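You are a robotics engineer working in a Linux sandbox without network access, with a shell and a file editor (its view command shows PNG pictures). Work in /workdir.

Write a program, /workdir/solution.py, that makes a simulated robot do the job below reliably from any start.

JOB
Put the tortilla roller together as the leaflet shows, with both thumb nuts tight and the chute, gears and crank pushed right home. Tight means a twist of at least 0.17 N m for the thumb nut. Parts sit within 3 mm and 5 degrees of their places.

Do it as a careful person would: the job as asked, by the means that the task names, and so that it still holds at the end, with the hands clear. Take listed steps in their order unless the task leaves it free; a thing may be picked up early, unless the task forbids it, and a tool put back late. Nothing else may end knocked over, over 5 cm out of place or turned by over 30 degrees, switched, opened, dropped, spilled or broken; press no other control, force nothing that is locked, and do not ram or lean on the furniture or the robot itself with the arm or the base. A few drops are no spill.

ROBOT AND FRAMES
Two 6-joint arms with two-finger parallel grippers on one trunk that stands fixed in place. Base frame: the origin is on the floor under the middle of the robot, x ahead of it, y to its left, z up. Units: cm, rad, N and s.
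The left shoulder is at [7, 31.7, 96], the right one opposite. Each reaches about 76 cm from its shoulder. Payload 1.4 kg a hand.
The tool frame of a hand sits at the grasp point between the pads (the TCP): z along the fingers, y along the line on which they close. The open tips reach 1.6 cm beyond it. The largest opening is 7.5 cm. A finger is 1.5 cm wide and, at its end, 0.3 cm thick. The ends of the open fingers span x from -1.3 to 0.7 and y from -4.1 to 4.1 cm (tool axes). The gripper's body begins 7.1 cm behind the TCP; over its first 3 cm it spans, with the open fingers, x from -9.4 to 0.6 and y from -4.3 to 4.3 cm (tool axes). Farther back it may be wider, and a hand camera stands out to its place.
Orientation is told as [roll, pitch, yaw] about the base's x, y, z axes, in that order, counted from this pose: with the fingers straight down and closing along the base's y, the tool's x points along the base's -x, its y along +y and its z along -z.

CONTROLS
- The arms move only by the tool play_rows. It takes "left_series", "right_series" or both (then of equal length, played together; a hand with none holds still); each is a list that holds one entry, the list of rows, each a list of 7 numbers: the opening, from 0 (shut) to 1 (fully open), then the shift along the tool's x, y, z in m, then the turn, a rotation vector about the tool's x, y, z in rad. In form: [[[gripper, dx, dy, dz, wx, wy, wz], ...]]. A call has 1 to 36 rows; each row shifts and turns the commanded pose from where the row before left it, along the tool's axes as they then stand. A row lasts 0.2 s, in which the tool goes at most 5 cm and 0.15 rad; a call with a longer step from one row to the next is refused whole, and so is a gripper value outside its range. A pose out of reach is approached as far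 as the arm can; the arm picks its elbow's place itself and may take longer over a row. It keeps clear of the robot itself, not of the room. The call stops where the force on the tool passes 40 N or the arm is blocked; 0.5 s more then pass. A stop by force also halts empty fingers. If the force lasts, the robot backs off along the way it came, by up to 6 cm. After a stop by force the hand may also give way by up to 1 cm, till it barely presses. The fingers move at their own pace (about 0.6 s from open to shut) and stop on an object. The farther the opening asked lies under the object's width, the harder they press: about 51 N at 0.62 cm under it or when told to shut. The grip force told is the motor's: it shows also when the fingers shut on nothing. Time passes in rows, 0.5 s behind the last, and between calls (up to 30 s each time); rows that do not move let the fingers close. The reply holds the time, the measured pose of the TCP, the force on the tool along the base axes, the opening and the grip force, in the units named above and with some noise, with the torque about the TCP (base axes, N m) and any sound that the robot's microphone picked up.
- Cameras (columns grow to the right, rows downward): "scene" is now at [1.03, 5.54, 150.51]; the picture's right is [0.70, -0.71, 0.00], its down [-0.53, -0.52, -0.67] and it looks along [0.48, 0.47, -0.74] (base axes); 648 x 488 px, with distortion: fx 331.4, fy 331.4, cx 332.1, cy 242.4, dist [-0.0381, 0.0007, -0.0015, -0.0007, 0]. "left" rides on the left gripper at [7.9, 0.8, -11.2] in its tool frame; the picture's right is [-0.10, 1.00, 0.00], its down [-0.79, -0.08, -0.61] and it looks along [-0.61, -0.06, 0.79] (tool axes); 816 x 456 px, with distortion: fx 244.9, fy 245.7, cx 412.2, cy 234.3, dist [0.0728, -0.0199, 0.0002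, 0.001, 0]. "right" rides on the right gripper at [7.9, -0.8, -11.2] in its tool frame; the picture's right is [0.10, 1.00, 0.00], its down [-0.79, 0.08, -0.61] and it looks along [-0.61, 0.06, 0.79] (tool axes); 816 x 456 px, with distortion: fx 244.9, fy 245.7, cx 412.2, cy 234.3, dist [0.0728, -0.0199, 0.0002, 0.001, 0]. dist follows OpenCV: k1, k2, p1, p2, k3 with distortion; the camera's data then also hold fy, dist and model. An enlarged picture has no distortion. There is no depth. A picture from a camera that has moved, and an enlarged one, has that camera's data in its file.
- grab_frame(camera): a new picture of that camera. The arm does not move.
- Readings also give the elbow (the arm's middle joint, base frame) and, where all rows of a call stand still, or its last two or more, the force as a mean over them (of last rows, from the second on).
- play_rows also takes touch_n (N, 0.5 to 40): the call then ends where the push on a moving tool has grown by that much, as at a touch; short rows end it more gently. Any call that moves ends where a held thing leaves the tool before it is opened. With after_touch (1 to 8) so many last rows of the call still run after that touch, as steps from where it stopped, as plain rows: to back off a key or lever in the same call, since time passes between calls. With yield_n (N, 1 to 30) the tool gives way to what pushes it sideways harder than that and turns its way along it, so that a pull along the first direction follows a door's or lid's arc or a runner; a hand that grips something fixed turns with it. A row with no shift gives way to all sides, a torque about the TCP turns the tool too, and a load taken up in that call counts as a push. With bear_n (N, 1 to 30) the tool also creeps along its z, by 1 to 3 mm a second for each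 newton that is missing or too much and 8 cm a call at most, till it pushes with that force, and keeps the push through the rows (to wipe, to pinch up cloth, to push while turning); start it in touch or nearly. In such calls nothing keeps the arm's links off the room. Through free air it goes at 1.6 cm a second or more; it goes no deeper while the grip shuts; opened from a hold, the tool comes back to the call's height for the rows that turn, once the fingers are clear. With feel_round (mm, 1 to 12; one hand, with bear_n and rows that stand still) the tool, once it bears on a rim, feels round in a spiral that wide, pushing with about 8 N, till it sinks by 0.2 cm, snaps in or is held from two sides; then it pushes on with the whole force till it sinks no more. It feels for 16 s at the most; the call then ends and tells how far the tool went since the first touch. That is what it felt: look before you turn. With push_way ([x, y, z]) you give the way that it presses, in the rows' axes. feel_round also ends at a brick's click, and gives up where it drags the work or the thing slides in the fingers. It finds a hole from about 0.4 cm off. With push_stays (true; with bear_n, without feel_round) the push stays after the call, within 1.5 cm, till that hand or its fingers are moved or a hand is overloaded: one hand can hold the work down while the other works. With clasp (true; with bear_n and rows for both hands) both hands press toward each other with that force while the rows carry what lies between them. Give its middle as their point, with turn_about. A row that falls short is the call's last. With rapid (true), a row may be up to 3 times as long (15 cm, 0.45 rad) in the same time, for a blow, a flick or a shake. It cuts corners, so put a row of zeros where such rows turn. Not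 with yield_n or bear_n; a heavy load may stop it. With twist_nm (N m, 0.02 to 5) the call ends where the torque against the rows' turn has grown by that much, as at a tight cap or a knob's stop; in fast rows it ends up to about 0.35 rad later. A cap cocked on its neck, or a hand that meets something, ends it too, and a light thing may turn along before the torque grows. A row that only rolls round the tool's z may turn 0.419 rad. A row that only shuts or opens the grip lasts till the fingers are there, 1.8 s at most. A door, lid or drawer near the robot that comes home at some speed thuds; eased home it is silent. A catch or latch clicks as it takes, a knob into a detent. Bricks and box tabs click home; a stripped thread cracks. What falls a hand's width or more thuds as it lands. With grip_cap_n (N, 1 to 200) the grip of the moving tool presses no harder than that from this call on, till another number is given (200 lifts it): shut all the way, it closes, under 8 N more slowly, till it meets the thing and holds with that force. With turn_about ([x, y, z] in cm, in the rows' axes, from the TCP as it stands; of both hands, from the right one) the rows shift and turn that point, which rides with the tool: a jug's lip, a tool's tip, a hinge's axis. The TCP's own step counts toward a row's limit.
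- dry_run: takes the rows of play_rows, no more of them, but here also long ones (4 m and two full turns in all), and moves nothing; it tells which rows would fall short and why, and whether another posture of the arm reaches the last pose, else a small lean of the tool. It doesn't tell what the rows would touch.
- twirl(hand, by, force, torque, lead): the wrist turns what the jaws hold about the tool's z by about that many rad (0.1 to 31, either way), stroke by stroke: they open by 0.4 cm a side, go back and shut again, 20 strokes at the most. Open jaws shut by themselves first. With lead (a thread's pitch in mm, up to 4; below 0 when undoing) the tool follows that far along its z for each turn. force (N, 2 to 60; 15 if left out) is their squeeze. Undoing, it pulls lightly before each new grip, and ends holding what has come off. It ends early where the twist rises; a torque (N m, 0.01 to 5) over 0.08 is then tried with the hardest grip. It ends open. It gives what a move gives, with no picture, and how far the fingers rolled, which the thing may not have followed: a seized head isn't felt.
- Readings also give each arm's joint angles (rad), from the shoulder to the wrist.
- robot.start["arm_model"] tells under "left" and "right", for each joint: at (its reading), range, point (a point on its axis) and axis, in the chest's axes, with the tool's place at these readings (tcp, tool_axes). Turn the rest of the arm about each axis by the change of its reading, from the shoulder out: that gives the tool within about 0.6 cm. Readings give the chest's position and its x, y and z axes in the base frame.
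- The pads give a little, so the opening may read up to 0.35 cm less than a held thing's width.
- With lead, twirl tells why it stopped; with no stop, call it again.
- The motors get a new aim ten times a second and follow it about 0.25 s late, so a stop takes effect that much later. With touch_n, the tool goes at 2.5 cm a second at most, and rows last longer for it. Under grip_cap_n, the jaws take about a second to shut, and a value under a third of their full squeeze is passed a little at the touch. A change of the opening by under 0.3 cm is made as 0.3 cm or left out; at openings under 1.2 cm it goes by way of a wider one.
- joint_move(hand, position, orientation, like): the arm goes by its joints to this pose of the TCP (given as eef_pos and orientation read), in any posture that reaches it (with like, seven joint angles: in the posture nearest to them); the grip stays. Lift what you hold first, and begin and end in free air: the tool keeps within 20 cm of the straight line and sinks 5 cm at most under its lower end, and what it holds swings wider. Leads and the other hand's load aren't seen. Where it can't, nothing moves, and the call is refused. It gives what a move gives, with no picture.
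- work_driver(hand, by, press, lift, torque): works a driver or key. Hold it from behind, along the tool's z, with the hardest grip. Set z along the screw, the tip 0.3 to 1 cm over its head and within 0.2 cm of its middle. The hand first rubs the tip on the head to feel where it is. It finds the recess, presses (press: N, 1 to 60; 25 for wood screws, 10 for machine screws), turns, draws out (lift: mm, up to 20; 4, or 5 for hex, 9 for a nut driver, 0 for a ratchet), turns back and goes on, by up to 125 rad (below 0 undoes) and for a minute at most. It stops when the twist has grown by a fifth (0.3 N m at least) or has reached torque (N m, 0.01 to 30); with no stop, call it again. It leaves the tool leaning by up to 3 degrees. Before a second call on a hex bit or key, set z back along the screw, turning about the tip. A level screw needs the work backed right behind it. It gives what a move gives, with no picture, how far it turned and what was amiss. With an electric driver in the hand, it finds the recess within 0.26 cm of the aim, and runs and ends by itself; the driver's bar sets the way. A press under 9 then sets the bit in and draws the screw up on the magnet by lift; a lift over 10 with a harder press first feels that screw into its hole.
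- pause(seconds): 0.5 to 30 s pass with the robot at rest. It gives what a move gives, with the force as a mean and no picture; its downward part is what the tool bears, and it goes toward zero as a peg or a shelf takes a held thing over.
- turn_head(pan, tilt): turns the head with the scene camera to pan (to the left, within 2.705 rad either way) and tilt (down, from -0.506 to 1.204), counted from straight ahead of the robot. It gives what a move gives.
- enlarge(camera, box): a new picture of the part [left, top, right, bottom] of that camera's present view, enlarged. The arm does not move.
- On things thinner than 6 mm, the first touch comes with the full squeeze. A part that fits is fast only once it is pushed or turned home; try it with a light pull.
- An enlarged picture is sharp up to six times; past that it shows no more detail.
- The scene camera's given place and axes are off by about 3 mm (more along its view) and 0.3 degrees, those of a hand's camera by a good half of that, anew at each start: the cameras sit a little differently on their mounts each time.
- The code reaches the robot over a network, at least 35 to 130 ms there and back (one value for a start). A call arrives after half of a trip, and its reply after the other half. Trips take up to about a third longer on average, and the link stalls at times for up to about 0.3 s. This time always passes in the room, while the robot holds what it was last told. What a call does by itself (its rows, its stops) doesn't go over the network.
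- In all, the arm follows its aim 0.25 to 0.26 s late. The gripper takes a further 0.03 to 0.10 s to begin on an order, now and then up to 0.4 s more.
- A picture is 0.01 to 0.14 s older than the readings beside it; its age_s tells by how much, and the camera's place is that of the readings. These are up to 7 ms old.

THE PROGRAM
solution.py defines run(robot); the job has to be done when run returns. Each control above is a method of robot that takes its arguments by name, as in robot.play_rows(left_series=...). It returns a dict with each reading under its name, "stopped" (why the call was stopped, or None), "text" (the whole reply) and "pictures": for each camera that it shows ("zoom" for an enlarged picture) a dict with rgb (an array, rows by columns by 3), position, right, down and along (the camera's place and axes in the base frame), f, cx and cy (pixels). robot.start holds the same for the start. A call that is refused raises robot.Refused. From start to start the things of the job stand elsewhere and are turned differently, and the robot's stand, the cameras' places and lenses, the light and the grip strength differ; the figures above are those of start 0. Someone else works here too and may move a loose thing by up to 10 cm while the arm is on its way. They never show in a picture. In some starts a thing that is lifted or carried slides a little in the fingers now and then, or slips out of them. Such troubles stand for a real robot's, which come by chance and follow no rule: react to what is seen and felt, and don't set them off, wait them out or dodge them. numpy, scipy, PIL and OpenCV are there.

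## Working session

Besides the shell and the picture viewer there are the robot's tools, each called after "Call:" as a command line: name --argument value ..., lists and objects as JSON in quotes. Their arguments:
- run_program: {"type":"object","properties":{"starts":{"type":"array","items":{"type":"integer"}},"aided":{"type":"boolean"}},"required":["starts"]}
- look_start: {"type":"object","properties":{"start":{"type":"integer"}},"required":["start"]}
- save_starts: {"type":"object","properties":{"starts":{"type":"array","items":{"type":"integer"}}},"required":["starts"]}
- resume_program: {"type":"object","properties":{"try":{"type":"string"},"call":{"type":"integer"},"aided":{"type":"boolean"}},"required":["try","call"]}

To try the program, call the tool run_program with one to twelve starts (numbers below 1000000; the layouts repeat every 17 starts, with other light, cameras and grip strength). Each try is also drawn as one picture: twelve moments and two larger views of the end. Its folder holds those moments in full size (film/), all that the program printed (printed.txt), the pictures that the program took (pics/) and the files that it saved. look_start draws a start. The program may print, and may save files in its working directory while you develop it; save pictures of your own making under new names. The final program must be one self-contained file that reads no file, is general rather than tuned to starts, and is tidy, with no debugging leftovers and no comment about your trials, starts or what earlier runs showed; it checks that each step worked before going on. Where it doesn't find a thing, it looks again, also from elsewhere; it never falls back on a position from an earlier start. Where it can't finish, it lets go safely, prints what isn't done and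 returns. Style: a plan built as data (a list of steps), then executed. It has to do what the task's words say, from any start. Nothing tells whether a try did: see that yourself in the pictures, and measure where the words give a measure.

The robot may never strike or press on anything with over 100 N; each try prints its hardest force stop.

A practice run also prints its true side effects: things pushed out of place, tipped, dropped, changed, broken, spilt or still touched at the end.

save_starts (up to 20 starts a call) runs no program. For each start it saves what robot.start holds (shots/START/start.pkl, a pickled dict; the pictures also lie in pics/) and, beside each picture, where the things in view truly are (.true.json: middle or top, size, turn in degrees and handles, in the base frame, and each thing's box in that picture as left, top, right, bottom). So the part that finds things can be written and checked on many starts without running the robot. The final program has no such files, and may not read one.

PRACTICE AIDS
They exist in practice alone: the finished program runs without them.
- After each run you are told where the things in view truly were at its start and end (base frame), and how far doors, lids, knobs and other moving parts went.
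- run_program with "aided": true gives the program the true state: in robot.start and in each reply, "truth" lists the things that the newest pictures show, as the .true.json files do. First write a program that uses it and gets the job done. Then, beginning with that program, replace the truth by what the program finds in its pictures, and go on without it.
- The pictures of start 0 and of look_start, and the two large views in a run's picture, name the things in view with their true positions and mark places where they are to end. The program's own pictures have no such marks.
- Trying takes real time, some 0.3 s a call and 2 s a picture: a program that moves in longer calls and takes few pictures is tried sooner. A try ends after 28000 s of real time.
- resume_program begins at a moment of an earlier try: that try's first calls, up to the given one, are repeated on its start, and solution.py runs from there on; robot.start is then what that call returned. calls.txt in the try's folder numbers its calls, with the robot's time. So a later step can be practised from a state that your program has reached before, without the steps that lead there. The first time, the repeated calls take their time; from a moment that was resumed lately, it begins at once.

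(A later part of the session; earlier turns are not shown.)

```bash
cd /workdir; cat src/d_vision.py src/e_arm.py
```

```text
# ---------------------------------------------------------------- fitting shapes to pictures

def camera_pose(picture):
    u, _, v = np.linalg.svd(np.array([picture['right'], picture['down'], picture['along']], float).T)
    return rigid(u @ v, picture['position'])


def behind_balls(spots, centres, radii):
    """Which spots the balls hide from the origin."""
    ranges = np.linalg.norm(spots, axis=1, keepdims=True)
    along = spots / ranges @ centres.T
    return (((centres ** 2).sum(1) - along ** 2 < radii ** 2) & (along < ranges) & (along > 0)).any(1)


class View:
    """A picture without distortion, its camera's pose, and the (shape, pose) pairs and balls that may block it."""

    def __init__(self, picture, pose=None, blocked_by=()):
        self.pose = camera_pose(picture) if pose is None else pose
        self.blocked_by, self.balls = list(blocked_by), None
        self.focal = np.array([picture['f'], picture.get('fy', picture['f'])], float)
        self.centre = np.array([picture['cx'], picture['cy']], float)
        rgb = np.ascontiguousarray(picture['rgb'])
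        if 'dist' in picture:
            K = np.array([[self.focal[0], 0, self.centre[0]], [0, self.focal[1], self.centre[1]], [0, 0, 1]])
            maps = cv2.initUndistortRectifyMap(K, np.array(picture['dist'], float), None, K, rgb.shape[1::-1], cv2.CV_32FC1)
            rgb = cv2.remap(rgb, *maps, cv2.INTER_CUBIC, borderMode=cv2.BORDER_REPLICATE)
        self.rgb = rgb
        self.size = np.array(rgb.shape[1::-1])
        self.smooth = cv2.GaussianBlur(rgb.astype(np.float32), (0, 0), 0.7)
        opponents = np.float32([[0.5, 0.5, 0.5], [1.3, -1.3, 0], [0.6, 0.6, -1.2]])
        self.tones = cv2.transform(np.sqrt(self.smooth + 8) * 22, opponents)
        self.slopes, self.paints = {}, {}

    def paint(self, name):
        """How far each pixel has this paint's colour, from 0 to 1."""
        if name not in self.paints:
            red, green, blue = cv2.split(cv2.GaussianBlur(self.smooth, (0, 0), 0.7) + 4)
            greenness, warmth = (green - red) / (green + red), (red - blue) / (red + blue)
            share = {'green': (greenness - 0.05) / 0.07, 'brass': (warmth - 0.25) / 0.12, 'gold': (warmth - 0.5) / 0.12,
                     'pale': np.minimum((0.35 - warmth) / 0.1, (0.1 - greenness) / 0.05), 'any': np.ones_like(red)}[name]
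            self.paints[name] = np.clip(share, 0, 1)
        return self.paints[name]

    def pixels(self, spots):
        return spots[..., :2] / np.maximum(spots[..., 2:], 0.1) * self.focal + self.centre

    def project(self, points):
        return self.pixels(moved(inverse(self.pose), points))

    def on_plane(self, pixels, height):
        flat = (np.asarray(pixels, float) - self.centre) / self.focal
        rays = np.concatenate([flat, np.ones_like(flat[..., :1])], -1) @ self.pose[:3, :3].T
        return self.pose[:3, 3] + rays * (height - self.pose[2, 3]) / rays[..., 2:]

    def shows(self, pixels, border=0):
        return ((pixels >= border) & (pixels <= self.size - 1 - border)).all(-1)

    def unbounded(self):
        """The same view with nothing in the way."""
        view = copy.copy(self)
        view.blocked_by, view.balls = [], None
        return view

    def stencil(self, paint, size):
        """The same view, showing nothing but the patches of this paint, with gaps of `size` pixels closed."""
        view, disc = copy.copy(self), cv2.getStructuringElement(cv2.MORPH_ELLIPSE, (int(size) | 1,) * 2)
        patches = cv2.morphologyEx(self.paint(paint), cv2.MORPH_CLOSE, disc)
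        view.tones, view.slopes = cv2.merge([cv2.GaussianBlur(patches, (0, 0), size / 8) * 60] * 3), {}
        return view

    def edge_maps(self, step, paint):
        """How clearly an edge of this paint runs through each pixel, for eight directions, at one pixel in `step`."""
        if (step, paint) not in self.slopes:
            small, painted = (cv2.resize(image, None, fx=1 / step, fy=1 / step, interpolation=cv2.INTER_AREA)
                              for image in (self.tones, self.paint(paint)))
            gx, gy = (cv2.Sobel(small, cv2.CV_32F, *way, scale=1 / 8) for way in ((1, 0), (0, 1)))
            xx, yy, xy = (gx * gx).sum(2), (gy * gy).sum(2), (gx * gy).sum(2)
            size = np.sqrt(xx + yy) + 1e-6
            strength = size ** 2 / (size ** 2 + 7 ** 2) * cv2.dilate(painted, np.ones((3, 3), np.uint8))
            maps = [strength * np.maximum(((xx - yy) * np.cos(a) + 2 * xy * np.sin(a)) / size ** 2, 0) ** 3
                    for a in np.arange(8) * np.pi / 4]
            maps = [cv2.GaussianBlur(m, (0, 0), 0.8) - cv2.GaussianBlur(m, (0, 0), 5) for m in np.float32(maps)]
            self.slopes[step, paint] = np.pad(np.array(maps), ((0, 0), (1, 1), (1, 1)))
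        return self.slopes[step, paint]


class Outline:
    """The visible edge spots of a shape in one view, and the picture's edges near them."""

    def __init__(self, shape, pose, view, most=700):
        self.view, self.paints, self.to_camera = view, shape.paints, inverse(view.pose)
        M = self.to_camera @ pose
        edges, share = shape.edge_spots(M, view, most)
        spots = moved(M, shape.on_edges(edges, share)[0])
        clear = ~shape.hides(M, spots)
        for other, place in view.blocked_by:
            clear[clear] = ~other.hides(self.to_camera @ place, spots[clear])
        if view.balls is not None:
            clear &= ~behind_balls(spots, moved(self.to_camera, view.balls[0]), view.balls[1])
        self.edges, self.share = edges[clear], share[clear]
        self.painted = shape.painted[self.edges]
        self.points, ways = shape.on_edges(self.edges, self.share)
        self.pixels = self.at(pose)
        along = view.pixels(moved(M, self.points + ways * 0.01)) - self.pixels
        self.along = along / np.maximum(np.linalg.norm(along, axis=1, keepdims=True), 1e-12)
        self.across = self.along[:, ::-1] * [1, -1]
        self.ways = np.round(np.arctan2(self.across[:, 1], self.across[:, 0]) * 8 / np.pi).astype(int) % 8

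    def at(self, pose):
        return self.view.pixels(moved(self.to_camera @ pose, self.points))

    def agreement(self, pixels, step):
        """The mean edge strength under the spots, for a stack of places of them."""
        cell = np.floor((pixels + 0.5) / step).astype(int) + 1
        total = 0
        for k, paint in enumerate(self.paints):
            maps, own = self.view.edge_maps(step, paint), self.painted == k
            columns, rows = np.clip(cell[..., own, 0], 0, maps.shape[2] - 1), np.clip(cell[..., own, 1], 0, maps.shape[1] - 1)
            total = total + maps[self.ways[own], rows, columns].sum(-1)
        return total / max(len(self.ways), 1)

    def search(self, reach):
        """Finds the strongest few edges across each spot."""
        steps = np.arange(-reach - 2, reach + 3, dtype=np.float32)
        line = self.pixels[:, None] + self.across[:, None] * steps[:, None]
        profile = sum(cv2.remap(self.view.tones, np.float32(line + self.along[:, None] * k), None, cv2.INTER_LINEAR,
                                borderMode=cv2.BORDER_REPLICATE) for k in (-3, -1.5, 0, 1.5, 3)) / 5
        slope = np.linalg.norm(profile[:, 2:] - profile[:, :-2], axis=2) / 2
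        before, here, after = slope[:, :-2], slope[:, 1:-1], slope[:, 2:]
        painted = np.choose(self.painted[:, None], [cv2.remap(self.view.paint(name), np.float32(line), None, cv2.INTER_LINEAR)
                                                    for name in self.paints])
        peaks = np.where((here > before) & (here >= after) & (here > 2.5), here, 0) * np.maximum(painted[:, :-4], painted[:, 4:])
        places = steps[2:-2] + 0.5 * (before - after) / np.minimum(before - 2 * here + after, -1e-6)
        best = np.argsort(-peaks, axis=1)[:, :4]
        peaks = np.take_along_axis(peaks, best, 1)
        self.offsets = np.where(peaks > 0, np.take_along_axis(places, best, 1), 1e3)
        self.strengths = peaks ** 2 / (peaks ** 2 + 7 ** 2) * np.sqrt(peaks / np.maximum(peaks[:, :1], 1e-6))

    def support(self):
        """How strong an edge runs right through each spot, from 0 to 1."""
        self.search(3)
        return (self.strengths * np.exp(-0.5 * (self.offsets / 0.9) ** 2)).max(1)

    def slide(self, pose):
        return ((self.at(pose) - self.pixels) * self.across).sum(1)

    def pull(self, slide, blur):
        """How far each spot should slide to meet its edge, and how surely."""
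        apart = self.offsets - slide[:, None]
        likely = self.strengths * np.exp(-0.5 * (apart / blur) ** 2)
        total = likely.sum(1) + 1e-9
        return (likely * apart).sum(1) / total, total / (total + 0.1)


def leeway(pose, shifts, turns, axes=None):
    """The twists (columns, one sigma each) by which a pose may be wrong, along the given axes."""
    axes = np.eye(3) if axes is None else axes[:3, :3]
    return np.block([[axes * np.broadcast_to(shifts, 3), np.zeros((3, 3))],
                     [np.zeros((3, 3)), axes * np.broadcast_to(turns, 3)]])


class Fit:
    """The pose of a shape that best meets the edges in the views, starting from a guess.
    `match` is the share of its outline that is met, `weakest` that share in the direction where it is least."""

    def __init__(self, shape, guess, views, doubt, reach=None, pivot=None, most=700):
        self.shape, self.guess, self.views, self.doubt, self.most = shape, guess, views, doubt, most
        self.pivot = moved(guess, (shape.low + shape.high) / 2) if pivot is None else pivot
        self.state, self.firmness = np.zeros(doubt.shape[1]), np.eye(doubt.shape[1])
        self.match, self.weakest, self.count = 0.0, 0.0, 0
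        if reach is None:
            scale = max(view.focal[0] / norm(view.pose[:3, 3] - self.pivot) for view in views)
            reach = 3 * scale * max(np.linalg.norm(doubt[:3], 2), np.linalg.norm(doubt[3:], 2) * norm(shape.high - shape.low) / 4)
        for step, needed, span in ((8, 70, 200), (4, 24, 70), (2, 7, 16)):
            if reach > needed:
                self.sweep(min(reach, span), step)
                reach = 2.5 * step
        for span, blurs in ((10, (5, 4, 3)), (6, (2.5, 2, 1.5)), (3, (1.2, 1, 0.8))):
            if span <= max(reach, 3) * 2:
                self.settle(span, blurs)
        self.pose = self.pose_at(self.state)
        self.spread = doubt @ np.linalg.inv(self.firmness) @ doubt.T

    def pose_at(self, state):
        return nudge(self.doubt @ state, self.pivot) @ self.guess

    def outlines(self, most):
        found = [Outline(self.shape, self.pose_at(self.state), view, most) for view in self.views]
        return [outline for outline in found if len(outline.points) >= 8]

    def nudged(self):
        return [self.pose_at(self.state + step) for step in np.eye(len(self.state)) * 1e-3]

    def sweep(self, reach, step):
        """Tries the three ways in which the doubt moves the outline most, on a grid."""
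        outlines = self.outlines(250)
        if not outlines:
            return
        rates = [np.stack([o.at(pose) - o.pixels for pose in self.nudged()], -1) * 1e3 for o in outlines]
        stacked = np.concatenate(rates).reshape(-1, len(self.state))
        _, sizes, ways = np.linalg.svd(stacked, full_matrices=False)
        sizes = sizes[:3] / np.sqrt(len(stacked) / 2)
        spans = [np.arange(-n, n + 1) * step / size for size in sizes for n in [int(min(reach, 3.5 * size) / step)]]
        grid = np.stack(np.meshgrid(*spans), -1).reshape(-1, len(spans))
        states = grid[(grid ** 2).sum(1) < 14] @ ways[:len(spans)]
        score = sum(o.agreement(o.pixels + np.einsum('nak,gk->gna', rate, states, optimize=True), step) * len(o.points)
                    for o, rate in zip(outlines, rates))
        self.state = self.state + states[np.argmax(score * np.exp(-0.02 * ((states + self.state) ** 2).sum(1)))]

    def settle(self, span, blurs):
        outlines = self.outlines(self.most)
        self.count = sum(len(o.points) for o in outlines)
        if not outlines:
            return
        for outline in outlines:
            outline.search(span)
        rates = np.concatenate([np.stack([o.slide(pose) for pose in self.nudged()], 1) * 1e3 for o in outlines])
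        worth = np.concatenate([np.full(len(o.points), min(0.4, 120 / len(o.points))) for o in outlines])
        for blur in np.repeat(blurs, 3):
            pose = self.pose_at(self.state)
            pull, sure = (np.concatenate(x) for x in zip(*(o.pull(o.slide(pose), blur) for o in outlines)))
            weighted = rates.T * sure * worth / max(blur / 2, 0.6) ** 2
            self.firmness = weighted @ rates + np.eye(len(self.state))
            self.state = self.state + 1.3 * np.linalg.solve(self.firmness, weighted @ pull - self.state)
        across = np.concatenate([o.across for o in outlines])
        self.match = float(sure.mean())
        self.weakest = np.linalg.eigvals(np.linalg.solve(across.T @ across + np.eye(2), across.T * sure @ across)).real.min()


# ---------------------------------------------------------------- the arms

SIDES = {'left': 1, 'right': -1}
WIDEST = 7.5
UPPER_ARM, FOREARM, FOREARM_BEND, WRIST_LINK = 26.405, 25.22, 0.2397, 7.4
WRIST_TO_TCP = np.array([4.44, 0, 16.62])
JOINT_AXES = (2, 1, 1, 1, 0, 2)
JOINT_STEPS = ((2, 0, 0), (0, 0, UPPER_ARM), (-FOREARM * np.sin(FOREARM_BEND), 0, FOREARM * np.cos(FOREARM_BEND)),
               (0, 0, WRIST_LINK), (0, 0, 0), WRIST_TO_TCP)
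LOWEST = np.array([-2.5, -1.536, FOREARM_BEND + 0.2, -1.536, -1.536, -2.059])
HIGHEST = np.array([2.5, 2.059, 3.054, 1.536, 1.536, 2.059])
JOINT_LEVERS = np.array([45, 45, 35, 22, 17, 12])
LINK_BALLS = ([(2, (0, 0, 0), 5.5), (3, (0, 0, 0), 5.2), (4, (0, 0, 0), 4.0), (4, (-5.5, 0, 0), 4.6)]
              + [(2, np.multiply(JOINT_STEPS[2], share), 4.8) for share in (0.25, 0.5, 0.75)])
LINK_RADII = np.array([ball[2] for ball in LINK_BALLS])


def links(side, angles):
    """The poses of the six links and of the tool, for a stack of joint angles."""
    angles = np.asarray(angles, float)
    M, poses = shift(6, 30 * side, 96), []
    for k, axis in enumerate(JOINT_AXES):
        a, b = (axis + 1) % 3, (axis + 2) % 3
        joint = np.tile(np.eye(4), angles.shape[:-1] + (1, 1))
        joint[..., a, a] = joint[..., b, b] = np.cos(angles[..., k])
        joint[..., b, a], joint[..., a, b] = np.sin(angles[..., k]), -np.sin(angles[..., k])
        poses.append(M @ joint)
        M = poses[-1] @ shift(*JOINT_STEPS[k])
    return poses + [M]


def angles_for(side, poses):
    """The joint angles for a stack of tool poses; out of reach, the elbow comes out straight."""
    R = poses[..., :3, :3]
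    wrist = poses[..., :3, 3] - R @ WRIST_TO_TCP - [6, 30 * side, 96]
    swing = np.arctan2(wrist[..., 1], wrist[..., 0])
    cos, sin = np.cos(swing)[..., None], np.sin(swing)[..., None]
    outward, across = cos * R[..., 0, :] + sin * R[..., 1, :], cos * R[..., 1, :] - sin * R[..., 0, :]
    pitch = np.arctan2(outward[..., 2], R[..., 2, 2]) % (2 * np.pi)
    reach = np.hypot(wrist[..., 0], wrist[..., 1]) - 2 - WRIST_LINK * np.sin(pitch)
    height = wrist[..., 2] - WRIST_LINK * np.cos(pitch)
    fold = np.arccos(np.clip((reach ** 2 + height ** 2 - UPPER_ARM ** 2 - FOREARM ** 2) / (2 * UPPER_ARM * FOREARM), -1, 1))
    shoulder = np.arctan2(reach, height) - np.arctan2(FOREARM * np.sin(fold), UPPER_ARM + FOREARM * np.cos(fold))
    return np.stack([swing, shoulder, fold + FOREARM_BEND, pitch - shoulder - fold - FOREARM_BEND,
                     np.arcsin(np.clip(-across[..., 2], -1, 1)), np.arctan2(across[..., 0], across[..., 1])], -1)


def eased(count):
    """Shares of a way, from its first step to its end, that start and stop gently."""
    pace = np.minimum(np.minimum(np.arange(1, count + 1), np.arange(count, 0, -1)), 3)
    return np.cumsum(pace) / pace.sum()


def zoom_box(view, points, least):
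    pixels = view.project(points)
    low, high = np.clip(pixels.min(0), 0, view.size), np.clip(pixels.max(0), 0, view.size)
    half = view.size / 2 * np.clip(((high - low) / view.size).max(), least, 1)
    middle = np.clip((low + high) / 2, half, view.size - half)
    return [int(round(v)) for v in (*(middle - half), *(middle + half))]


class Link:
    """The robot's controls, and its newest readings."""

    def __init__(self, robot):
        self.robot, self.readings = robot, dict(robot.start)

    def call(self, control, **arguments):
        reply = getattr(self.robot, control)(**arguments)
        self.readings.update(reply)
        return reply


class Arm:
    """One arm, steered by where its hand truly is. The errors of its readings are learnt from its camera's views
    of the frame: those of its stand, of its joints' zeros, their sag, and their play, which moving renews."""

    STAND, ZEROS, SAG, PLAY, WOBBLE = slice(0, 6), slice(6, 12), slice(12, 14), slice(14, 20), slice(20, 26)
    SIZES = np.array([0.3, 0.3, 0.2, 0.003, 0.003, 0.005, 0.015, 0.035, 0.035, 0.035, 0.035, 0.05, 0.008, 0.008]
                     + [0.0015, 0.003, 0.003, 0.004, 0.006, 0.008] + [0.03] * 3 + [0.001] * 3)
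    BACKLASH = 0.0021
    TRAIL = np.array([0.0008, 0.0015, 0.0015, 0.003, 0.003, 0.0026])

    def __init__(self, link, name):
        self.link, self.name, self.side = link, name, SIDES[name]
        self.errors, self.spread = np.zeros(len(self.SIZES)), np.diag(self.SIZES ** 2)
        self.lens = View(link.robot.start['pictures'][name])
        self.mount = inverse(self.reading) @ self.lens.pose
        self.asked, self.lag, self.ways = self.opening, 0.0, np.zeros(6)
        self.home = self.angles

    def told(self, what):
        return self.link.readings[f'{self.name}_{what}']

    @property
    def reading(self):
        return rigid(Rotation.from_euler('xyz', self.told('orientation')).as_matrix() * [-1, 1, -1], self.told('eef_pos'))

    @property
    def opening(self):
        return self.told('opening')

    @property
    def force(self):
        return np.array(self.told('wrist_force'), float)

    @property
    def pose(self):
        return self.true_pose(self.reading, self.errors)

    @property
    def angles(self):
        return angles_for(self.side, self.pose)

    def true_pose(self, reading, errors):
        angles = angles_for(self.side, reading)
        upper, lower = np.sin(angles[1]), np.sin(angles[1] + angles[2] - FOREARM_BEND)
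        angles = angles + errors[self.ZEROS] + errors[self.PLAY]
        angles[:3] += [self.lag, *errors[self.SAG] * [upper + lower - 1.5, lower - 1]]
        return nudge(errors[self.STAND], (50, 0, TABLE)) @ links(self.side, angles)[-1] @ nudge(errors[self.WOBBLE])

    def reading_for(self, pose):
        reading = pose
        for _ in range(4):
            reading = reading @ inverse(self.true_pose(reading, self.errors)) @ pose
        return reading

    def slack(self, angles):
        """How far the joints stay from their limits."""
        read = angles - self.errors[self.ZEROS]
        return np.minimum(read - LOWEST, HIGHEST - read).min(-1)

    def balls(self, angles, opening):
        """Centres and radii of the balls that fill the hand and the forearm, for a stack of joint angles."""
        poses = links(self.side, angles)
        hand = HAND[:, :3] + np.multiply.outer(np.multiply.outer(opening, HAND[:, 4] / 2), Y)
        hand = hand @ np.swapaxes(poses[-1][..., :3, :3], -1, -2) + poses[-1][..., None, :3, 3]
        rest = np.stack([poses[k][..., :3, :] @ np.append(point, 1) for k, point, _ in LINK_BALLS], -2)
        return np.concatenate([hand, rest], -2), np.concatenate([HAND[:, 3], LINK_RADII])

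    def silhouette(self, angles, opening):
        """The same balls with those of the upper arm, for one set of joint angles."""
        centres, radii = self.balls(angles, opening)
        upper_arm = np.linspace(*(M[:3, 3] for M in links(self.side, angles)[1:3]), 6)
        return np.vstack([centres, upper_arm]), np.append(radii, np.full(6, 5.0))

    def solids(self):
        centres, radii = self.balls(self.angles, self.opening)
        hand = [box((-9.5, -6.5, -15), (0.7, 6.5, FINGER_END), self.pose), box((0, -2.5, -14.5), (10.5, 2.5, -10), self.pose)]
        return hand + [rod(r, -r, r, at=shift(*c)) for c, r in zip(centres[len(HAND):], radii[len(HAND):])]

    # ---- seeing

    def look(self, points, least=0.17):
        camera = self.pose @ self.mount
        self.lens.pose = camera
        picture = self.link.call('enlarge', camera=self.name, box=zoom_box(self.lens, points, least))['pictures']['zoom']
        return View(picture, camera, [(hand_shape(self.opening), self.pose)])

    def check_mount(self):
        """Finds how the camera sits, from the fingers that it sees."""
        fingers = hand_shape(self.opening, with_body=False)
        view = self.look(moved(self.pose, corners((-3, -5.5, -5), (1, 5.5, 3))))
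        view.pose, view.blocked_by = self.mount, []
        fit = Fit(fingers, np.eye(4), [view], leeway(np.eye(4), 0.18, 0.003))
        if fit.match > 0.4:
            self.mount = inverse(fit.pose) @ self.mount

    def camera_rates(self, errors, pivot):
        """How the camera's pose changes, as a twist about the pivot, with each error."""
        reading = self.reading
        back = inverse(self.true_pose(reading, errors))
        changes = [self.true_pose(reading, errors + step) @ back for step in np.diag(self.SIZES) * 0.01]
        return np.array([np.concatenate([moved(M, pivot) - pivot, turn_of(M)]) for M in changes]).T / (self.SIZES * 0.01)

    def doubt(self, pivot):
        rates = self.camera_rates(self.errors, pivot)
        return np.linalg.cholesky(rates @ self.spread @ rates.T)

    def learn(self, pose, spread, pivot):
        """Takes in a measured pose of the tool, whose own errors are twists about the pivot."""
        errors = self.errors
        for _ in range(3):
            rates = self.camera_rates(errors, pivot)
            M = pose @ inverse(self.true_pose(self.reading, errors))
            miss = np.concatenate([moved(M, pivot) - pivot, turn_of(M)]) + rates @ (errors - self.errors)
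            gain = self.spread @ rates.T @ np.linalg.inv(rates @ self.spread @ rates.T + spread)
            errors = self.errors + gain @ miss
        self.errors, self.spread = errors, self.spread - gain @ rates @ self.spread
        self.spread = (self.spread + self.spread.T) / 2

    def forget(self, travel):
        keep = np.ones(len(self.SIZES))
        keep[self.PLAY] = np.exp(-travel / 0.3 - travel.max() / 1.5)
        keep[self.WOBBLE] = 0.7 * np.exp(-travel.max() / 0.1)
        self.errors = self.errors * keep
        self.spread = self.spread * np.outer(keep, keep) + np.diag((1 - keep ** 2) * self.SIZES ** 2)

    # ---- moving

    def play(self, poses, openings=None, **options):
        """Plays one row for each of these true poses, leading each joint by as much as it trails.
        Returns why it stopped early, if it did."""
        openings = [self.asked] * len(poses) if openings is None else openings
        angles = angles_for(self.side, np.array([self.pose, *poses]))
        self.forget(np.abs(np.diff(angles, axis=0)).sum(0))
        targets, rows, first_ways = [self.reading], [], self.ways
        for pose, step in zip(poses, np.diff(angles, axis=0)):
            self.ways = np.sign(step) + (self.ways - np.sign(step)) * np.exp(-np.abs(step) / 0.005)
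            if abs(step[0]) > 0.0008:
                self.lag = -self.BACKLASH * np.sign(step[0])
            aim = angles_for(self.side, self.reading_for(pose))
            targets.append(links(self.side, aim + self.TRAIL * (self.ways - first_ways))[-1])
        for start, end, opening in zip(targets, targets[1:], openings):
            step = inverse(start) @ end
            count = int(max(norm(step[:3, 3]) / 4.9, norm(turn_of(step)) / 0.147) / (3 if options.get('rapid') else 1)) + 1
            for k in range(count):
                part = inverse(between(start, end, k / count)) @ between(start, end, (k + 1) / count)
                rows.append([float(np.clip(opening / WIDEST, 0, 1)), *map(float, part[:3, 3] / 100), *map(float, turn_of(part))])
        for first in range(0, len(rows), 36):
            self.asked = rows[first:first + 36][-1][0] * WIDEST
            stopped = self.link.call('play_rows', **{self.name + '_series': [rows[first:first + 36]]}, **options)['stopped']
            if stopped:
                return stopped
        overshoot = angles_for(self.side, self.reading)[0] - aim[0]
        if overshoot * self.lag > 0:
            self.lag = np.clip(self.lag - overshoot / 2, -self.BACKLASH, self.BACKLASH)
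        return None

    def line(self, start, end, pace):
        twist = gap(start, end)
        count = int(np.ceil(max(norm(twist[:3]) / pace, norm(twist[3:]) / min(pace / 15, 0.12), 0.1)))
        return [between(start, end, share) for share in eased(count + 2 * (count > 2))]

    def glide(self, target, pace=1.0, **options):
        """Goes straight to the target, by `pace` cm a row."""
        return self.play(self.line(self.pose, target, pace), **options)

    def home_in(self, target, within=0.15, tries=2, **options):
        """Goes to the target and makes up for what the joints' friction holds back. Returns why it was stopped, if it was."""
        for _ in range(tries):
            miss = gap(self.pose, target)
            if norm(miss[:3]) < within and norm(miss[3:]) < within / 6:
                break
            if stopped := self.glide(target, **options):
                return stopped
        return None

    def follow(self, corners_, pace=3.5):
        """Goes through these joint angles."""
        fine = np.concatenate([np.linspace(a, b, 40) for a, b in zip(corners_, corners_[1:])])
        tools = links(self.side, fine)[-1]
        shifts = np.linalg.norm(np.diff(tools[:, :3, 3], axis=0), axis=1) / pace
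        turns = np.linalg.norm(np.diff(tools[:, :3, :3], axis=0), axis=(1, 2)) / np.sqrt(2) / 0.13
        marks = np.append(0, np.cumsum(np.maximum(shifts, turns) + 1e-9))
        steps = eased(int(marks[-1]) + 3) * marks[-1]
        return self.play(links(self.side, np.stack([np.interp(steps, marks, column) for column in fine.T], 1))[-1])

    def bear(self, way, force, rows=6, **options):
        """Creeps along the way till the tool pushes with this force."""
        step = np.diff(angles_for(self.side, np.array([self.pose, shift(*way) @ self.pose])), axis=0)[0]
        self.forget(np.abs(step))
        self.ways, self.lag = np.tanh(step / 0.005), -self.BACKLASH * np.tanh(step[0] / 0.005)
        return self.link.call('play_rows', **{self.name + '_series': [[[self.asked / WIDEST] + [0.0] * 6] * rows]}, bear_n=force,
                              push_way=[float(v) for v in way @ self.pose[:3, :3]], **options)['stopped']

    def grip(self, opening, **options):
        self.asked = float(np.clip(opening, 0, WIDEST))
        rows = [[self.asked / WIDEST] + [0.0] * 6] * 2
        self.link.call('play_rows', **{self.name + '_series': [rows]}, **options)


class Head:
    """The scene camera, turned toward the work."""

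    def __init__(self, link):
        self.link, self.correction = link, np.eye(4)
        self.lens = View(link.robot.start['pictures']['scene'])

    def face(self, point):
        way = point - self.lens.pose[:3, 3]
        self.link.call('turn_head', pan=float(np.arctan2(way[1], way[0])), tilt=float(min(np.arctan2(-way[2], norm(way[:2])), 1.2)))
        self.lens, self.correction = View(self.link.call('grab_frame', camera='scene')['pictures']['scene']), np.eye(4)

    def correct(self, motion):
        self.correction, self.lens.pose = motion @ self.correction, motion @ self.lens.pose

    def look(self, points, least=0.17):
        picture = self.link.call('enlarge', camera='scene', box=zoom_box(self.lens, points, least))['pictures']['zoom']
        return View(picture, self.correction @ camera_pose(picture))
```

```bash
cd /workdir; cat src/f_room.py src/g_plan.py
```

```text
# ---------------------------------------------------------------- the room, and ways through it

class Trouble(Exception):
    """Something went otherwise than planned."""


class Part:
    def __init__(self, kind, pose=None):
        self.kind, self.pose, self.slot = kind, pose, None
        self.tumbled, self.missed_at, self.poor_holds = False, [], []

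    @property
    def solids(self):
        return placed(self.kind.solids, self.pose)

    @property
    def centre(self):
        return moved(self.pose, self.kind.middle)

    def corners(self, border=0.0):
        return moved(self.pose, corners(self.kind.shape.low - border, self.kind.shape.high + border))


ROBOT_SOLIDS = [box((-20, -41, 0), (16, 41, 89)), rod(8, 89, 160, (-1, 0))]
WORKTOP = [box((-60, -26, -5), (60, 60, -0.3)), box((-80, -80, -74), (-46.4, 60, 120)), box((54, -60, -74), (90, 60, 18))]
BACKDROP = [box((-32, 0, 0), (32, 20, 32), shift(0, 14, 0) @ turn(X, -20 * DEG))]


class Room:
    """Where the frame, the parts and the arms are; `hands` are the arms that are ready for work."""

    def __init__(self, link):
        self.link, self.head, self.arms = link, Head(link), [Arm(link, name) for name in SIDES]
        self.frame, self.board, self.leaflet = None, Part(BOARD), Part(LEAFLET)
        self.parts = [self.leaflet, self.board, *map(Part, (CHUTE, HOPPER, PLAIN, FORMING, CRANK, BAR, BAR, GEAR, GEAR, NUT, NUT))]
        self.hands, self.carry, self.done = [], None, set()

    def part_in(self, slot):
        return next((part for part in self.parts if part.slot == slot.name), None)

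    def ground(self, point):
        on_board = self.board.pose is not None and (np.abs(moved(inverse(self.board.pose), point))[:2] < BOARD.shape.high[:2]).all()
        return TABLE + BOARD_TOP * on_board

    def obstacles(self, arm, without=(), more=()):
        solids = ROBOT_SOLIDS + list(more)
        if self.frame is not None:
            solids = solids + placed(WORKTOP + FRAME_SOLIDS + BACKDROP * (self.leaflet.pose is None), self.frame)
        solids = solids + [solid for part in self.parts if part.pose is not None and part not in without for solid in part.solids]
        return Obstacles(solids + [solid for other in self.arms if arm not in (None, other) for solid in other.solids()])

    def sights(self, without=()):
        return [(part.kind.shape, part.pose) for part in self.parts if part.pose is not None and part not in without]

    def arm_balls(self):
        balls = [arm.silhouette(arm.angles, arm.opening) for arm in self.arms]
        return np.vstack([centres for centres, _ in balls]), np.concatenate([radii for _, radii in balls]) + 0.25

    def scene(self, points, without=(), least=0.17):
        """A scene picture of these points that knows what stands in the way."""
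        view = self.head.look(points, least)
        view.blocked_by, view.balls = self.sights(without), self.arm_balls()
        return view


def clearance(arm, angles, opening, obstacles, load=None, far=2.0):
    """The least gap between the obstacles and the arm with its load (points in the tool's axes), for a stack of angles."""
    centres, radii = arm.balls(angles, opening)
    least = np.minimum(*((obstacles.distance(centres[..., some, :], far + radii[some].max()) - radii[some]).min(-1)
                         for some in (radii < 1.4, radii >= 1.4)))
    if load is not None:
        tools = links(arm.side, angles)[-1]
        points = load @ np.swapaxes(tools[..., :3, :3], -1, -2) + tools[..., None, :3, 3]
        least = np.minimum(least, obstacles.distance(points, far).min(-1))
    return least


def raised(arm, angles, up, back):
    """Joint angles with the hand higher and nearer, and leaning forward as far as the wrist needs it."""
    outward = np.array([np.cos(angles[0]), np.sin(angles[0]), 0])
    pose = shift(*(up * Z - back * outward)) @ links(arm.side, angles)[-1]
    options = angles_for(arm.side, np.array([turn(np.cross(outward, Z), lean, pose[:3, 3]) @ pose for lean in np.arange(12) * 0.08]))
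    return list(options[arm.slack(options) > 0.04][:1])


def route(arm, start, end, opening, obstacles, load=None, gap_wanted=1.8):
    """A short list of joint angles from start to end with free straight ways between them, or None."""
    ends = np.array([start, end])
    room_at_ends = np.minimum(clearance(arm, ends, opening, obstacles, load), gap_wanted)
    centres_at_ends = arm.balls(ends, opening)[0]

    def free(a, b):
        angles = np.linspace(a, b, int(norm((b - a) * JOINT_LEVERS) / 1.2) + 3)
        away = np.linalg.norm(arm.balls(angles, opening)[0][:, None, 0] - centres_at_ends[:, 0], axis=2)
        needed = np.minimum((room_at_ends - 0.1 - 0.3 * np.abs(room_at_ends) + 0.15 * away).min(1), gap_wanted)
        return (clearance(arm, angles, opening, obstacles, load) >= needed).all()

    nodes = [start, end]
    for angles in (start, end, (start + end) / 2):
        for up, back in ((2, 0), (5, 0), (9, 0), (14, 0), (20, 4), (2, 5), (8, 7), (14, 12), (24, 15)):
            nodes += raised(arm, angles, up, back)
    chance = np.random.default_rng(0)
    for _ in range(3):
        nodes = nodes[:2] + [q for q in nodes[2:] if arm.slack(q) > 0.04 and free(q, q)]
        lengths = np.linalg.norm((np.array(nodes)[:, None] - np.array(nodes)) * JOINT_LEVERS, axis=2) + 3
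        proven = np.zeros(lengths.shape, bool)
        for _ in range(150):
            before = dijkstra(lengths, indices=1, return_predecessors=True)[1]
            if before[0] < 0:
                break
            way = [0]
            while way[-1] != 1:
                way.append(before[way[-1]])
            for a, b in zip(way, way[1:]):
                if not proven[a, b] and not free(nodes[a], nodes[b]):
                    lengths[a, b] = lengths[b, a] = np.inf
                    break
                proven[a, b] = proven[b, a] = True
            else:
                return [nodes[k] for k in way]
        nodes += [q + chance.normal(size=6) * [0.25, 0.2, 0.25, 0.3, 0.4, 0.6] for q in nodes[:30]]
    return None


# ---------------------------------------------------------------- choosing an arm and a hold

HOVER, REACH_IN, LET_GO = 4.0, 1.2, 0.7
DETOUR = 7
DOWNWARD = np.diag([-1.0, 1, -1])
RESTING_SPOTS = [(x, y) for x in range(-39, 40, 3) for y in range(-20, 8, 3)]


class Entry:
    """A way to put a part in or down: its poses from where it hovers to where it is let go, and its price."""

    def __init__(self, poses, cost=0.0, final=True):
        self.poses, self.cost, self.final = np.array(poses), cost, final


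# An arm's grip on a part, told for the turn `same` that leaves the part as it is. A hold that is too skewed to
# carry the part comes with the poses through which to drag it.
Hold = collections.namedtuple('Hold', 'cost arm same grip width drag', defaults=[None])


def strain(arm, tools):
    """Joint angles for tool poses (moments last), and a price that rises near the joints' limits."""
    angles = angles_for(arm.side, tools)
    slack = arm.slack(angles).min(-1)
    return angles, np.where((slack > 0.05) & (tools[..., -1, 2, 2] < 0.1), 0.12 / np.maximum(slack, 0.05), np.inf)


def squeeze(gaps):
    return np.where(gaps > 0.04, 0.25 / (np.maximum(gaps, 0) + 0.12), np.inf)


def approach(tools):
    return np.stack([tools, tools @ shift(z=-1.5), tools @ shift(z=-HOVER), shift(z=1.5) @ tools], -3)


def pick_gaps(room, arm, part, pose, angles, widths):
    """How closely the hand passes all things on these approaches to the part at this pose."""
    floor = box((-15, -15, -2), (15, 15, 0), shift(*pose[:2, 3], moved(pose, part.kind.skin)[:, 2].min()))
    obstacles = room.obstacles(None, [part], placed(part.kind.solids, pose) + [floor])
    return clearance(arm, angles[:, :3], widths[:, None] + REACH_IN, obstacles).min(1) if len(angles) else np.zeros(0)


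def pick_costs(room, arm, part, pose, roughly=False):
    """The price of each of the kind's grips (columns) on the part at this pose, for each of its like turns (rows)."""
    kind = part.kind
    tools = (pose @ kind.alike)[:, None] @ kind.grips
    angles, costs = strain(arm, tools[:, :, None] if roughly else approach(tools))
    if not roughly:
        reached = np.isfinite(costs)
        costs[reached] += squeeze(pick_gaps(room, arm, part, pose, angles[reached], np.broadcast_to(kind.widths, costs.shape)[reached]))
    return costs + kind.costs


def entry_costs(room, arm, part, entry, turns, grips_, widths, roughly=False):
    """The price of the entry for each grip (columns), with the part turned in each of these ways (rows)."""
    tools = np.moveaxis((entry.poses[:, None] @ turns)[:, :, None] @ grips_, 0, 2)
    leaving = tools[:, :, -1:] @ np.array([shift(z=z) for z in (0, -1.5, -3)])
    angles, costs = strain(arm, np.concatenate([tools, leaving], 2))
    openings = np.broadcast_to(widths[:, None] + LET_GO * (np.arange(angles.shape[2]) >= len(entry.poses)), angles.shape[:3])
    if np.isfinite(costs).any() and not roughly:
        obstacles = room.obstacles(None, [part])
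        for moments, weight in ((slice(-3, -2), 1), (slice(None), 0.5)):
            left = np.isfinite(costs)
            if left.any():
                costs[left] += weight * squeeze(clearance(arm, angles[left][:, moments], openings[left][:, moments], obstacles).min(1))
    return costs + entry.cost


class Planner:
    """Finds the cheapest way to bring a part to one of its entries: at once, or by way of a free place on the table."""

    def __init__(self, room, part, entries):
        self.room, self.part, self.kind, self.entries = room, part, part.kind, entries
        self.endings = {}

    def ending(self, arm):
        """What the cheapest entry costs with each grip."""
        if arm not in self.endings:
            kind, costs = self.kind, np.full(len(self.kind.grips), np.inf)
            for entry in self.entries:
                costs = np.minimum(costs, entry_costs(self.room, arm, self.part, entry, kind.alike, kind.grips, kind.widths).min(0))
            self.endings[arm] = costs
        return self.endings[arm]

    def onward(self, pose, roughly):
        """What it costs to bring the part in from this pose; failing that, to lift and turn it; failing that, to drag it on."""
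        goals = np.array([entry.poses[-1] for entry in self.entries] or [pose])[:, None] @ self.kind.alike
        further = 2 * DETOUR + 2 * np.linalg.norm((goals - pose)[..., :3, :3], axis=(2, 3)).min()
        lifted = min((pick_costs(self.room, arm, self.part, pose, roughly) + np.minimum(self.ending(arm), further)).min()
                     for arm in self.room.hands)
        return min(lifted, 5 * DETOUR + 0.5 * min(norm(pose[:2, 3] - (6, 30 * arm.side)) for arm in self.room.hands))

    def gaps(self, poses):
        """How far the part stays from all that stands on the table, at these poses."""
        points = self.kind.skin[::2] @ np.swapaxes(poses[..., :3, :3], -1, -2) + poses[..., None, :3, 3]
        points[..., 2] = np.maximum(points[..., 2], TABLE + 0.9)
        return self.room.obstacles(None, [self.part]).distance(points, 2.0).min(-1)

    def resting_places(self):
        """Entries that set the part down somewhere free; a gear that is set on its teeth might roll, and costs more."""
        rests = self.kind.rests
        if self.kind is GEAR:
            stances = [M @ rests[1] for M in spins(Z, 12)[:3]] + [M @ rests[0] @ spin for M in spins(Z, 8)[:4] for spin in spins(X, 28)[:6:2]]
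        else:
            stances = [M @ rest for M in spins(Z, 1 if self.kind is NUT else 12) for rest in rests[:2 if self.kind is CRANK else 1]]
        poses = np.array([self.room.frame @ shift(*spot) @ stance for spot in RESTING_SPOTS for stance in stances])
        gaps = self.gaps(poses)
        prices = 2 / np.maximum(gaps, 0.1) - 1 + 4 * ((self.kind is GEAR) & (np.abs(poses[:, 2, 0]) < 0.5))
        some = np.random.default_rng(0).permutation(np.flatnonzero(gaps > 0.7))[:700]
        return [Entry([shift(z=3) @ poses[k], poses[k]], prices[k], False) for k in some]

    def drags(self):
        """Entries that move the part a little way, barely lifted."""
        pose, lift, steps = self.part.pose, shift(z=0.4), np.arange(-12, 13, 2)
        drop = TABLE - moved(pose, self.kind.skin)[:, 2].min()
        ends = np.array([shift(x, y, drop) @ turn(Z, yaw * DEG, self.part.centre) @ pose for x in steps for y in steps for yaw in range(-30, 31, 15)])
        ends = ends[(self.gaps(ends) > 0.7) & ((inverse(self.room.frame) @ ends)[:, 1, 3] > -20)]
        ways = np.array([[lift @ between(pose, shift(z=max(-drop, 0)) @ end, share) for share in np.linspace(0, 1, 7)] + [end] for end in ends])
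        ways = ways[self.gaps(ways[:, :-1]).min(1) > min(0.5, self.gaps(lift @ pose) - 0.1)] if len(ways) else ways
        return [Entry(way, 0.1 * norm(gap(pose, way[-1]) * [1, 1, 1, 10, 10, 10]), False) for way in ways]

    def best_detour(self, arm, entries, turns, grips_, widths, costs):
        """The cheapest of these entries for grips with these prices, counting what follows: (price, entry, turn, grip)."""
        rough = [(entry_costs(self.room, arm, self.part, entry, turns, grips_, widths, True) + costs).min() for entry in entries]
        rough = [price + self.onward(entry.poses[-1], True) if np.isfinite(price) else price for price, entry in zip(rough, entries)]
        best = (np.inf, None, None, None)
        for k in np.argsort(rough)[:400]:
            if rough[k] + 2.5 >= best[0]:
                break
            prices = entry_costs(self.room, arm, self.part, entries[k], turns, grips_, widths) + costs
            if np.isfinite(prices.min()) and (price := prices.min() + self.onward(entries[k].poses[-1], False)) < best[0]:
                best = (price, entries[k], *np.unravel_index(prices.argmin(), prices.shape))
        return best

    def dislike(self, tools, near):
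        """A price for tool poses that are turned otherwise than `near`, or are like holds that have failed."""
        prices = 0 if near is None else 8 * np.linalg.norm((tools - near)[..., :3, :3], axis=(-2, -1))
        return prices + sum(4 * np.exp(-np.linalg.norm((tools - poor) * [1.5, 1.5, 1.5, 0.3], axis=(-2, -1))) for poor in self.part.poor_holds)

    def skewed_grips(self, arm, near):
        """Searches round the usual grips for pinches that fit where those don't: their tool poses, widths and prices."""
        kind, chance, tip = self.kind, np.random.default_rng(0), 1.1
        seeds = ((self.part.pose @ kind.alike)[:, None] @ kind.grips).reshape(-1, 4, 4)
        which, skews = chance.integers(len(seeds), size=30000), chance.normal(size=(30000, 3)) * 0.35
        for spread in (0.15, 0.1, 0.05, 0.03, 0.02):
            usual, tools = seeds[which], seeds[which]
            tools[:, :3, :3] = Rotation.from_rotvec(skews).as_matrix() @ usual[:, :3, :3]
            tools[:, :3, 3] += tip * (usual - tools)[:, :3, 2]
            skew = np.arccos(np.clip((usual[:, :3, 1] * tools[:, :3, 1]).sum(1), 0.5, 1))
            widths = (kind.widths[which % len(kind.grips)] + tip * np.sin(skew)) / np.cos(skew)
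            angles, prices = strain(arm, approach(tools))
            prices += 4 * skew ** 2 + 12 * (tools - usual)[:, 2, 1] ** 2 + self.dislike(tools, near)
            prices[(skew > 0.85) | (widths + REACH_IN > WIDEST)] = np.inf
            reached = np.isfinite(prices)
            gaps = pick_gaps(self.room, arm, self.part, self.part.pose, angles[reached], widths[reached])
            prices[reached] += np.where(gaps > 0.04, 2 * squeeze(gaps), 100 - 20 * gaps)
            best = np.argsort(prices)[:40]
            skews = np.repeat(skews[best], 60, axis=0) + chance.normal(size=(2400, 3)) * spread
            which = np.repeat(which[best], 60)
        best = best[prices[best] < 100]
        return tools[best], widths[best], prices[best]

    def hold(self, arms, near=None):
        """The cheapest hold on the lying part, or None; with `near`, one that is turned much like this tool pose."""
        kind, pose, picks, holds = self.kind, self.part.pose, {}, []
        if not any(np.isfinite(self.ending(arm)).any() for arm in self.room.hands):
            raise Trouble(f'no hand can put the {kind.name} in its place')
        for arm in arms:
            picks[arm] = pick_costs(self.room, arm, self.part, pose) + self.dislike((pose @ kind.alike)[:, None] @ kind.grips, near)
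            costs = picks[arm] + self.ending(arm)
            same, which = np.unravel_index(costs.argmin(), costs.shape)
            holds.append(Hold(costs.min(), arm, kind.alike[same], kind.grips[which], kind.widths[which]))
        for arm, costs in picks.items():
            if costs.min() + DETOUR + 4 < min(hold.cost for hold in holds):
                some = np.argsort(costs, axis=None)[:min(np.isfinite(costs).sum(), 60)]
                same, which = np.unravel_index(some, costs.shape)
                price, _, _, k = self.best_detour(arm, self.resting_places(), kind.alike, kind.alike[same] @ kind.grips[which],
                                                  kind.widths[which], costs.flat[some])
                if k is not None:
                    holds.append(Hold(price + DETOUR, arm, kind.alike[same[k]], kind.grips[which[k]], kind.widths[which[k]]))
        for arm in arms if np.isinf(min(hold.cost for hold in holds)) else ():
            tools, widths, costs = self.skewed_grips(arm, near)
            if len(tools):
                price, entry, _, k = self.best_detour(arm, self.drags(), np.eye(4)[None], inverse(pose) @ tools, widths, costs)
                if k is not None:
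                    holds.append(Hold(price + DETOUR, arm, np.eye(4), inverse(pose) @ tools[k], widths[k], entry.poses))
        return min((hold for hold in holds if np.isfinite(hold.cost)), key=lambda hold: hold.cost, default=None)

    def entry(self, carry, rest_first=False):
        """The cheapest entry for the part as it truly lies in the hand, or None."""
        grip, width, turns = inverse(carry.held)[None], np.array([carry.width]), self.kind.alike
        price, entry, same = np.inf, None, None
        if not rest_first:
            prices = np.array([entry_costs(self.room, carry.arm, self.part, one, turns, grip, width)[:, 0] for one in self.entries])
            k, same = np.unravel_index(prices.argmin(), prices.shape)
            price, entry = prices.min(), self.entries[k]
        if price > DETOUR + 4:
            detour = self.best_detour(carry.arm, self.resting_places(), turns, grip, width, 0)
            if detour[0] + DETOUR < price:
                price, entry, same = detour[:3]
        return Entry(entry.poses @ turns[same], entry.cost, entry.final) if np.isfinite(price) else None


def viewpoints(room, arm, target, distances, gap_wanted):
    """Joint angles from which the hand's camera sees the target just past the fingers, and where the camera then is."""
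    bearing = np.arctan2(target[1] - 30 * arm.side, target[0] - 6)
    turns = np.array([(bearing + swing, -lean, roll) for swing in np.arange(-3, 4) * 0.4 for lean in np.arange(0, 1.5, 0.2)
                      for roll in np.arange(-4, 5) * 0.4])
    axes = Rotation.from_euler('ZYZ', turns).as_matrix() @ DOWNWARD
    tools = np.tile(np.eye(4), (len(distances), len(axes), 1, 1))
    tools[..., :3, :3] = axes
    for k, distance in enumerate(distances):
        tools[k, :, :3, 3] = target - axes @ (arm.mount[:3, 3] + distance * np.array([-0.33, 0, 0.944]))
    angles = angles_for(arm.side, tools.reshape(-1, 4, 4))
    angles = angles[arm.slack(angles) > 0.15]
    angles = angles[clearance(arm, angles, WIDEST, room.obstacles(arm), far=gap_wanted + 1) > gap_wanted] if len(angles) else angles
    return angles, (links(arm.side, angles)[-1] @ arm.mount)[:, :3, 3]
```

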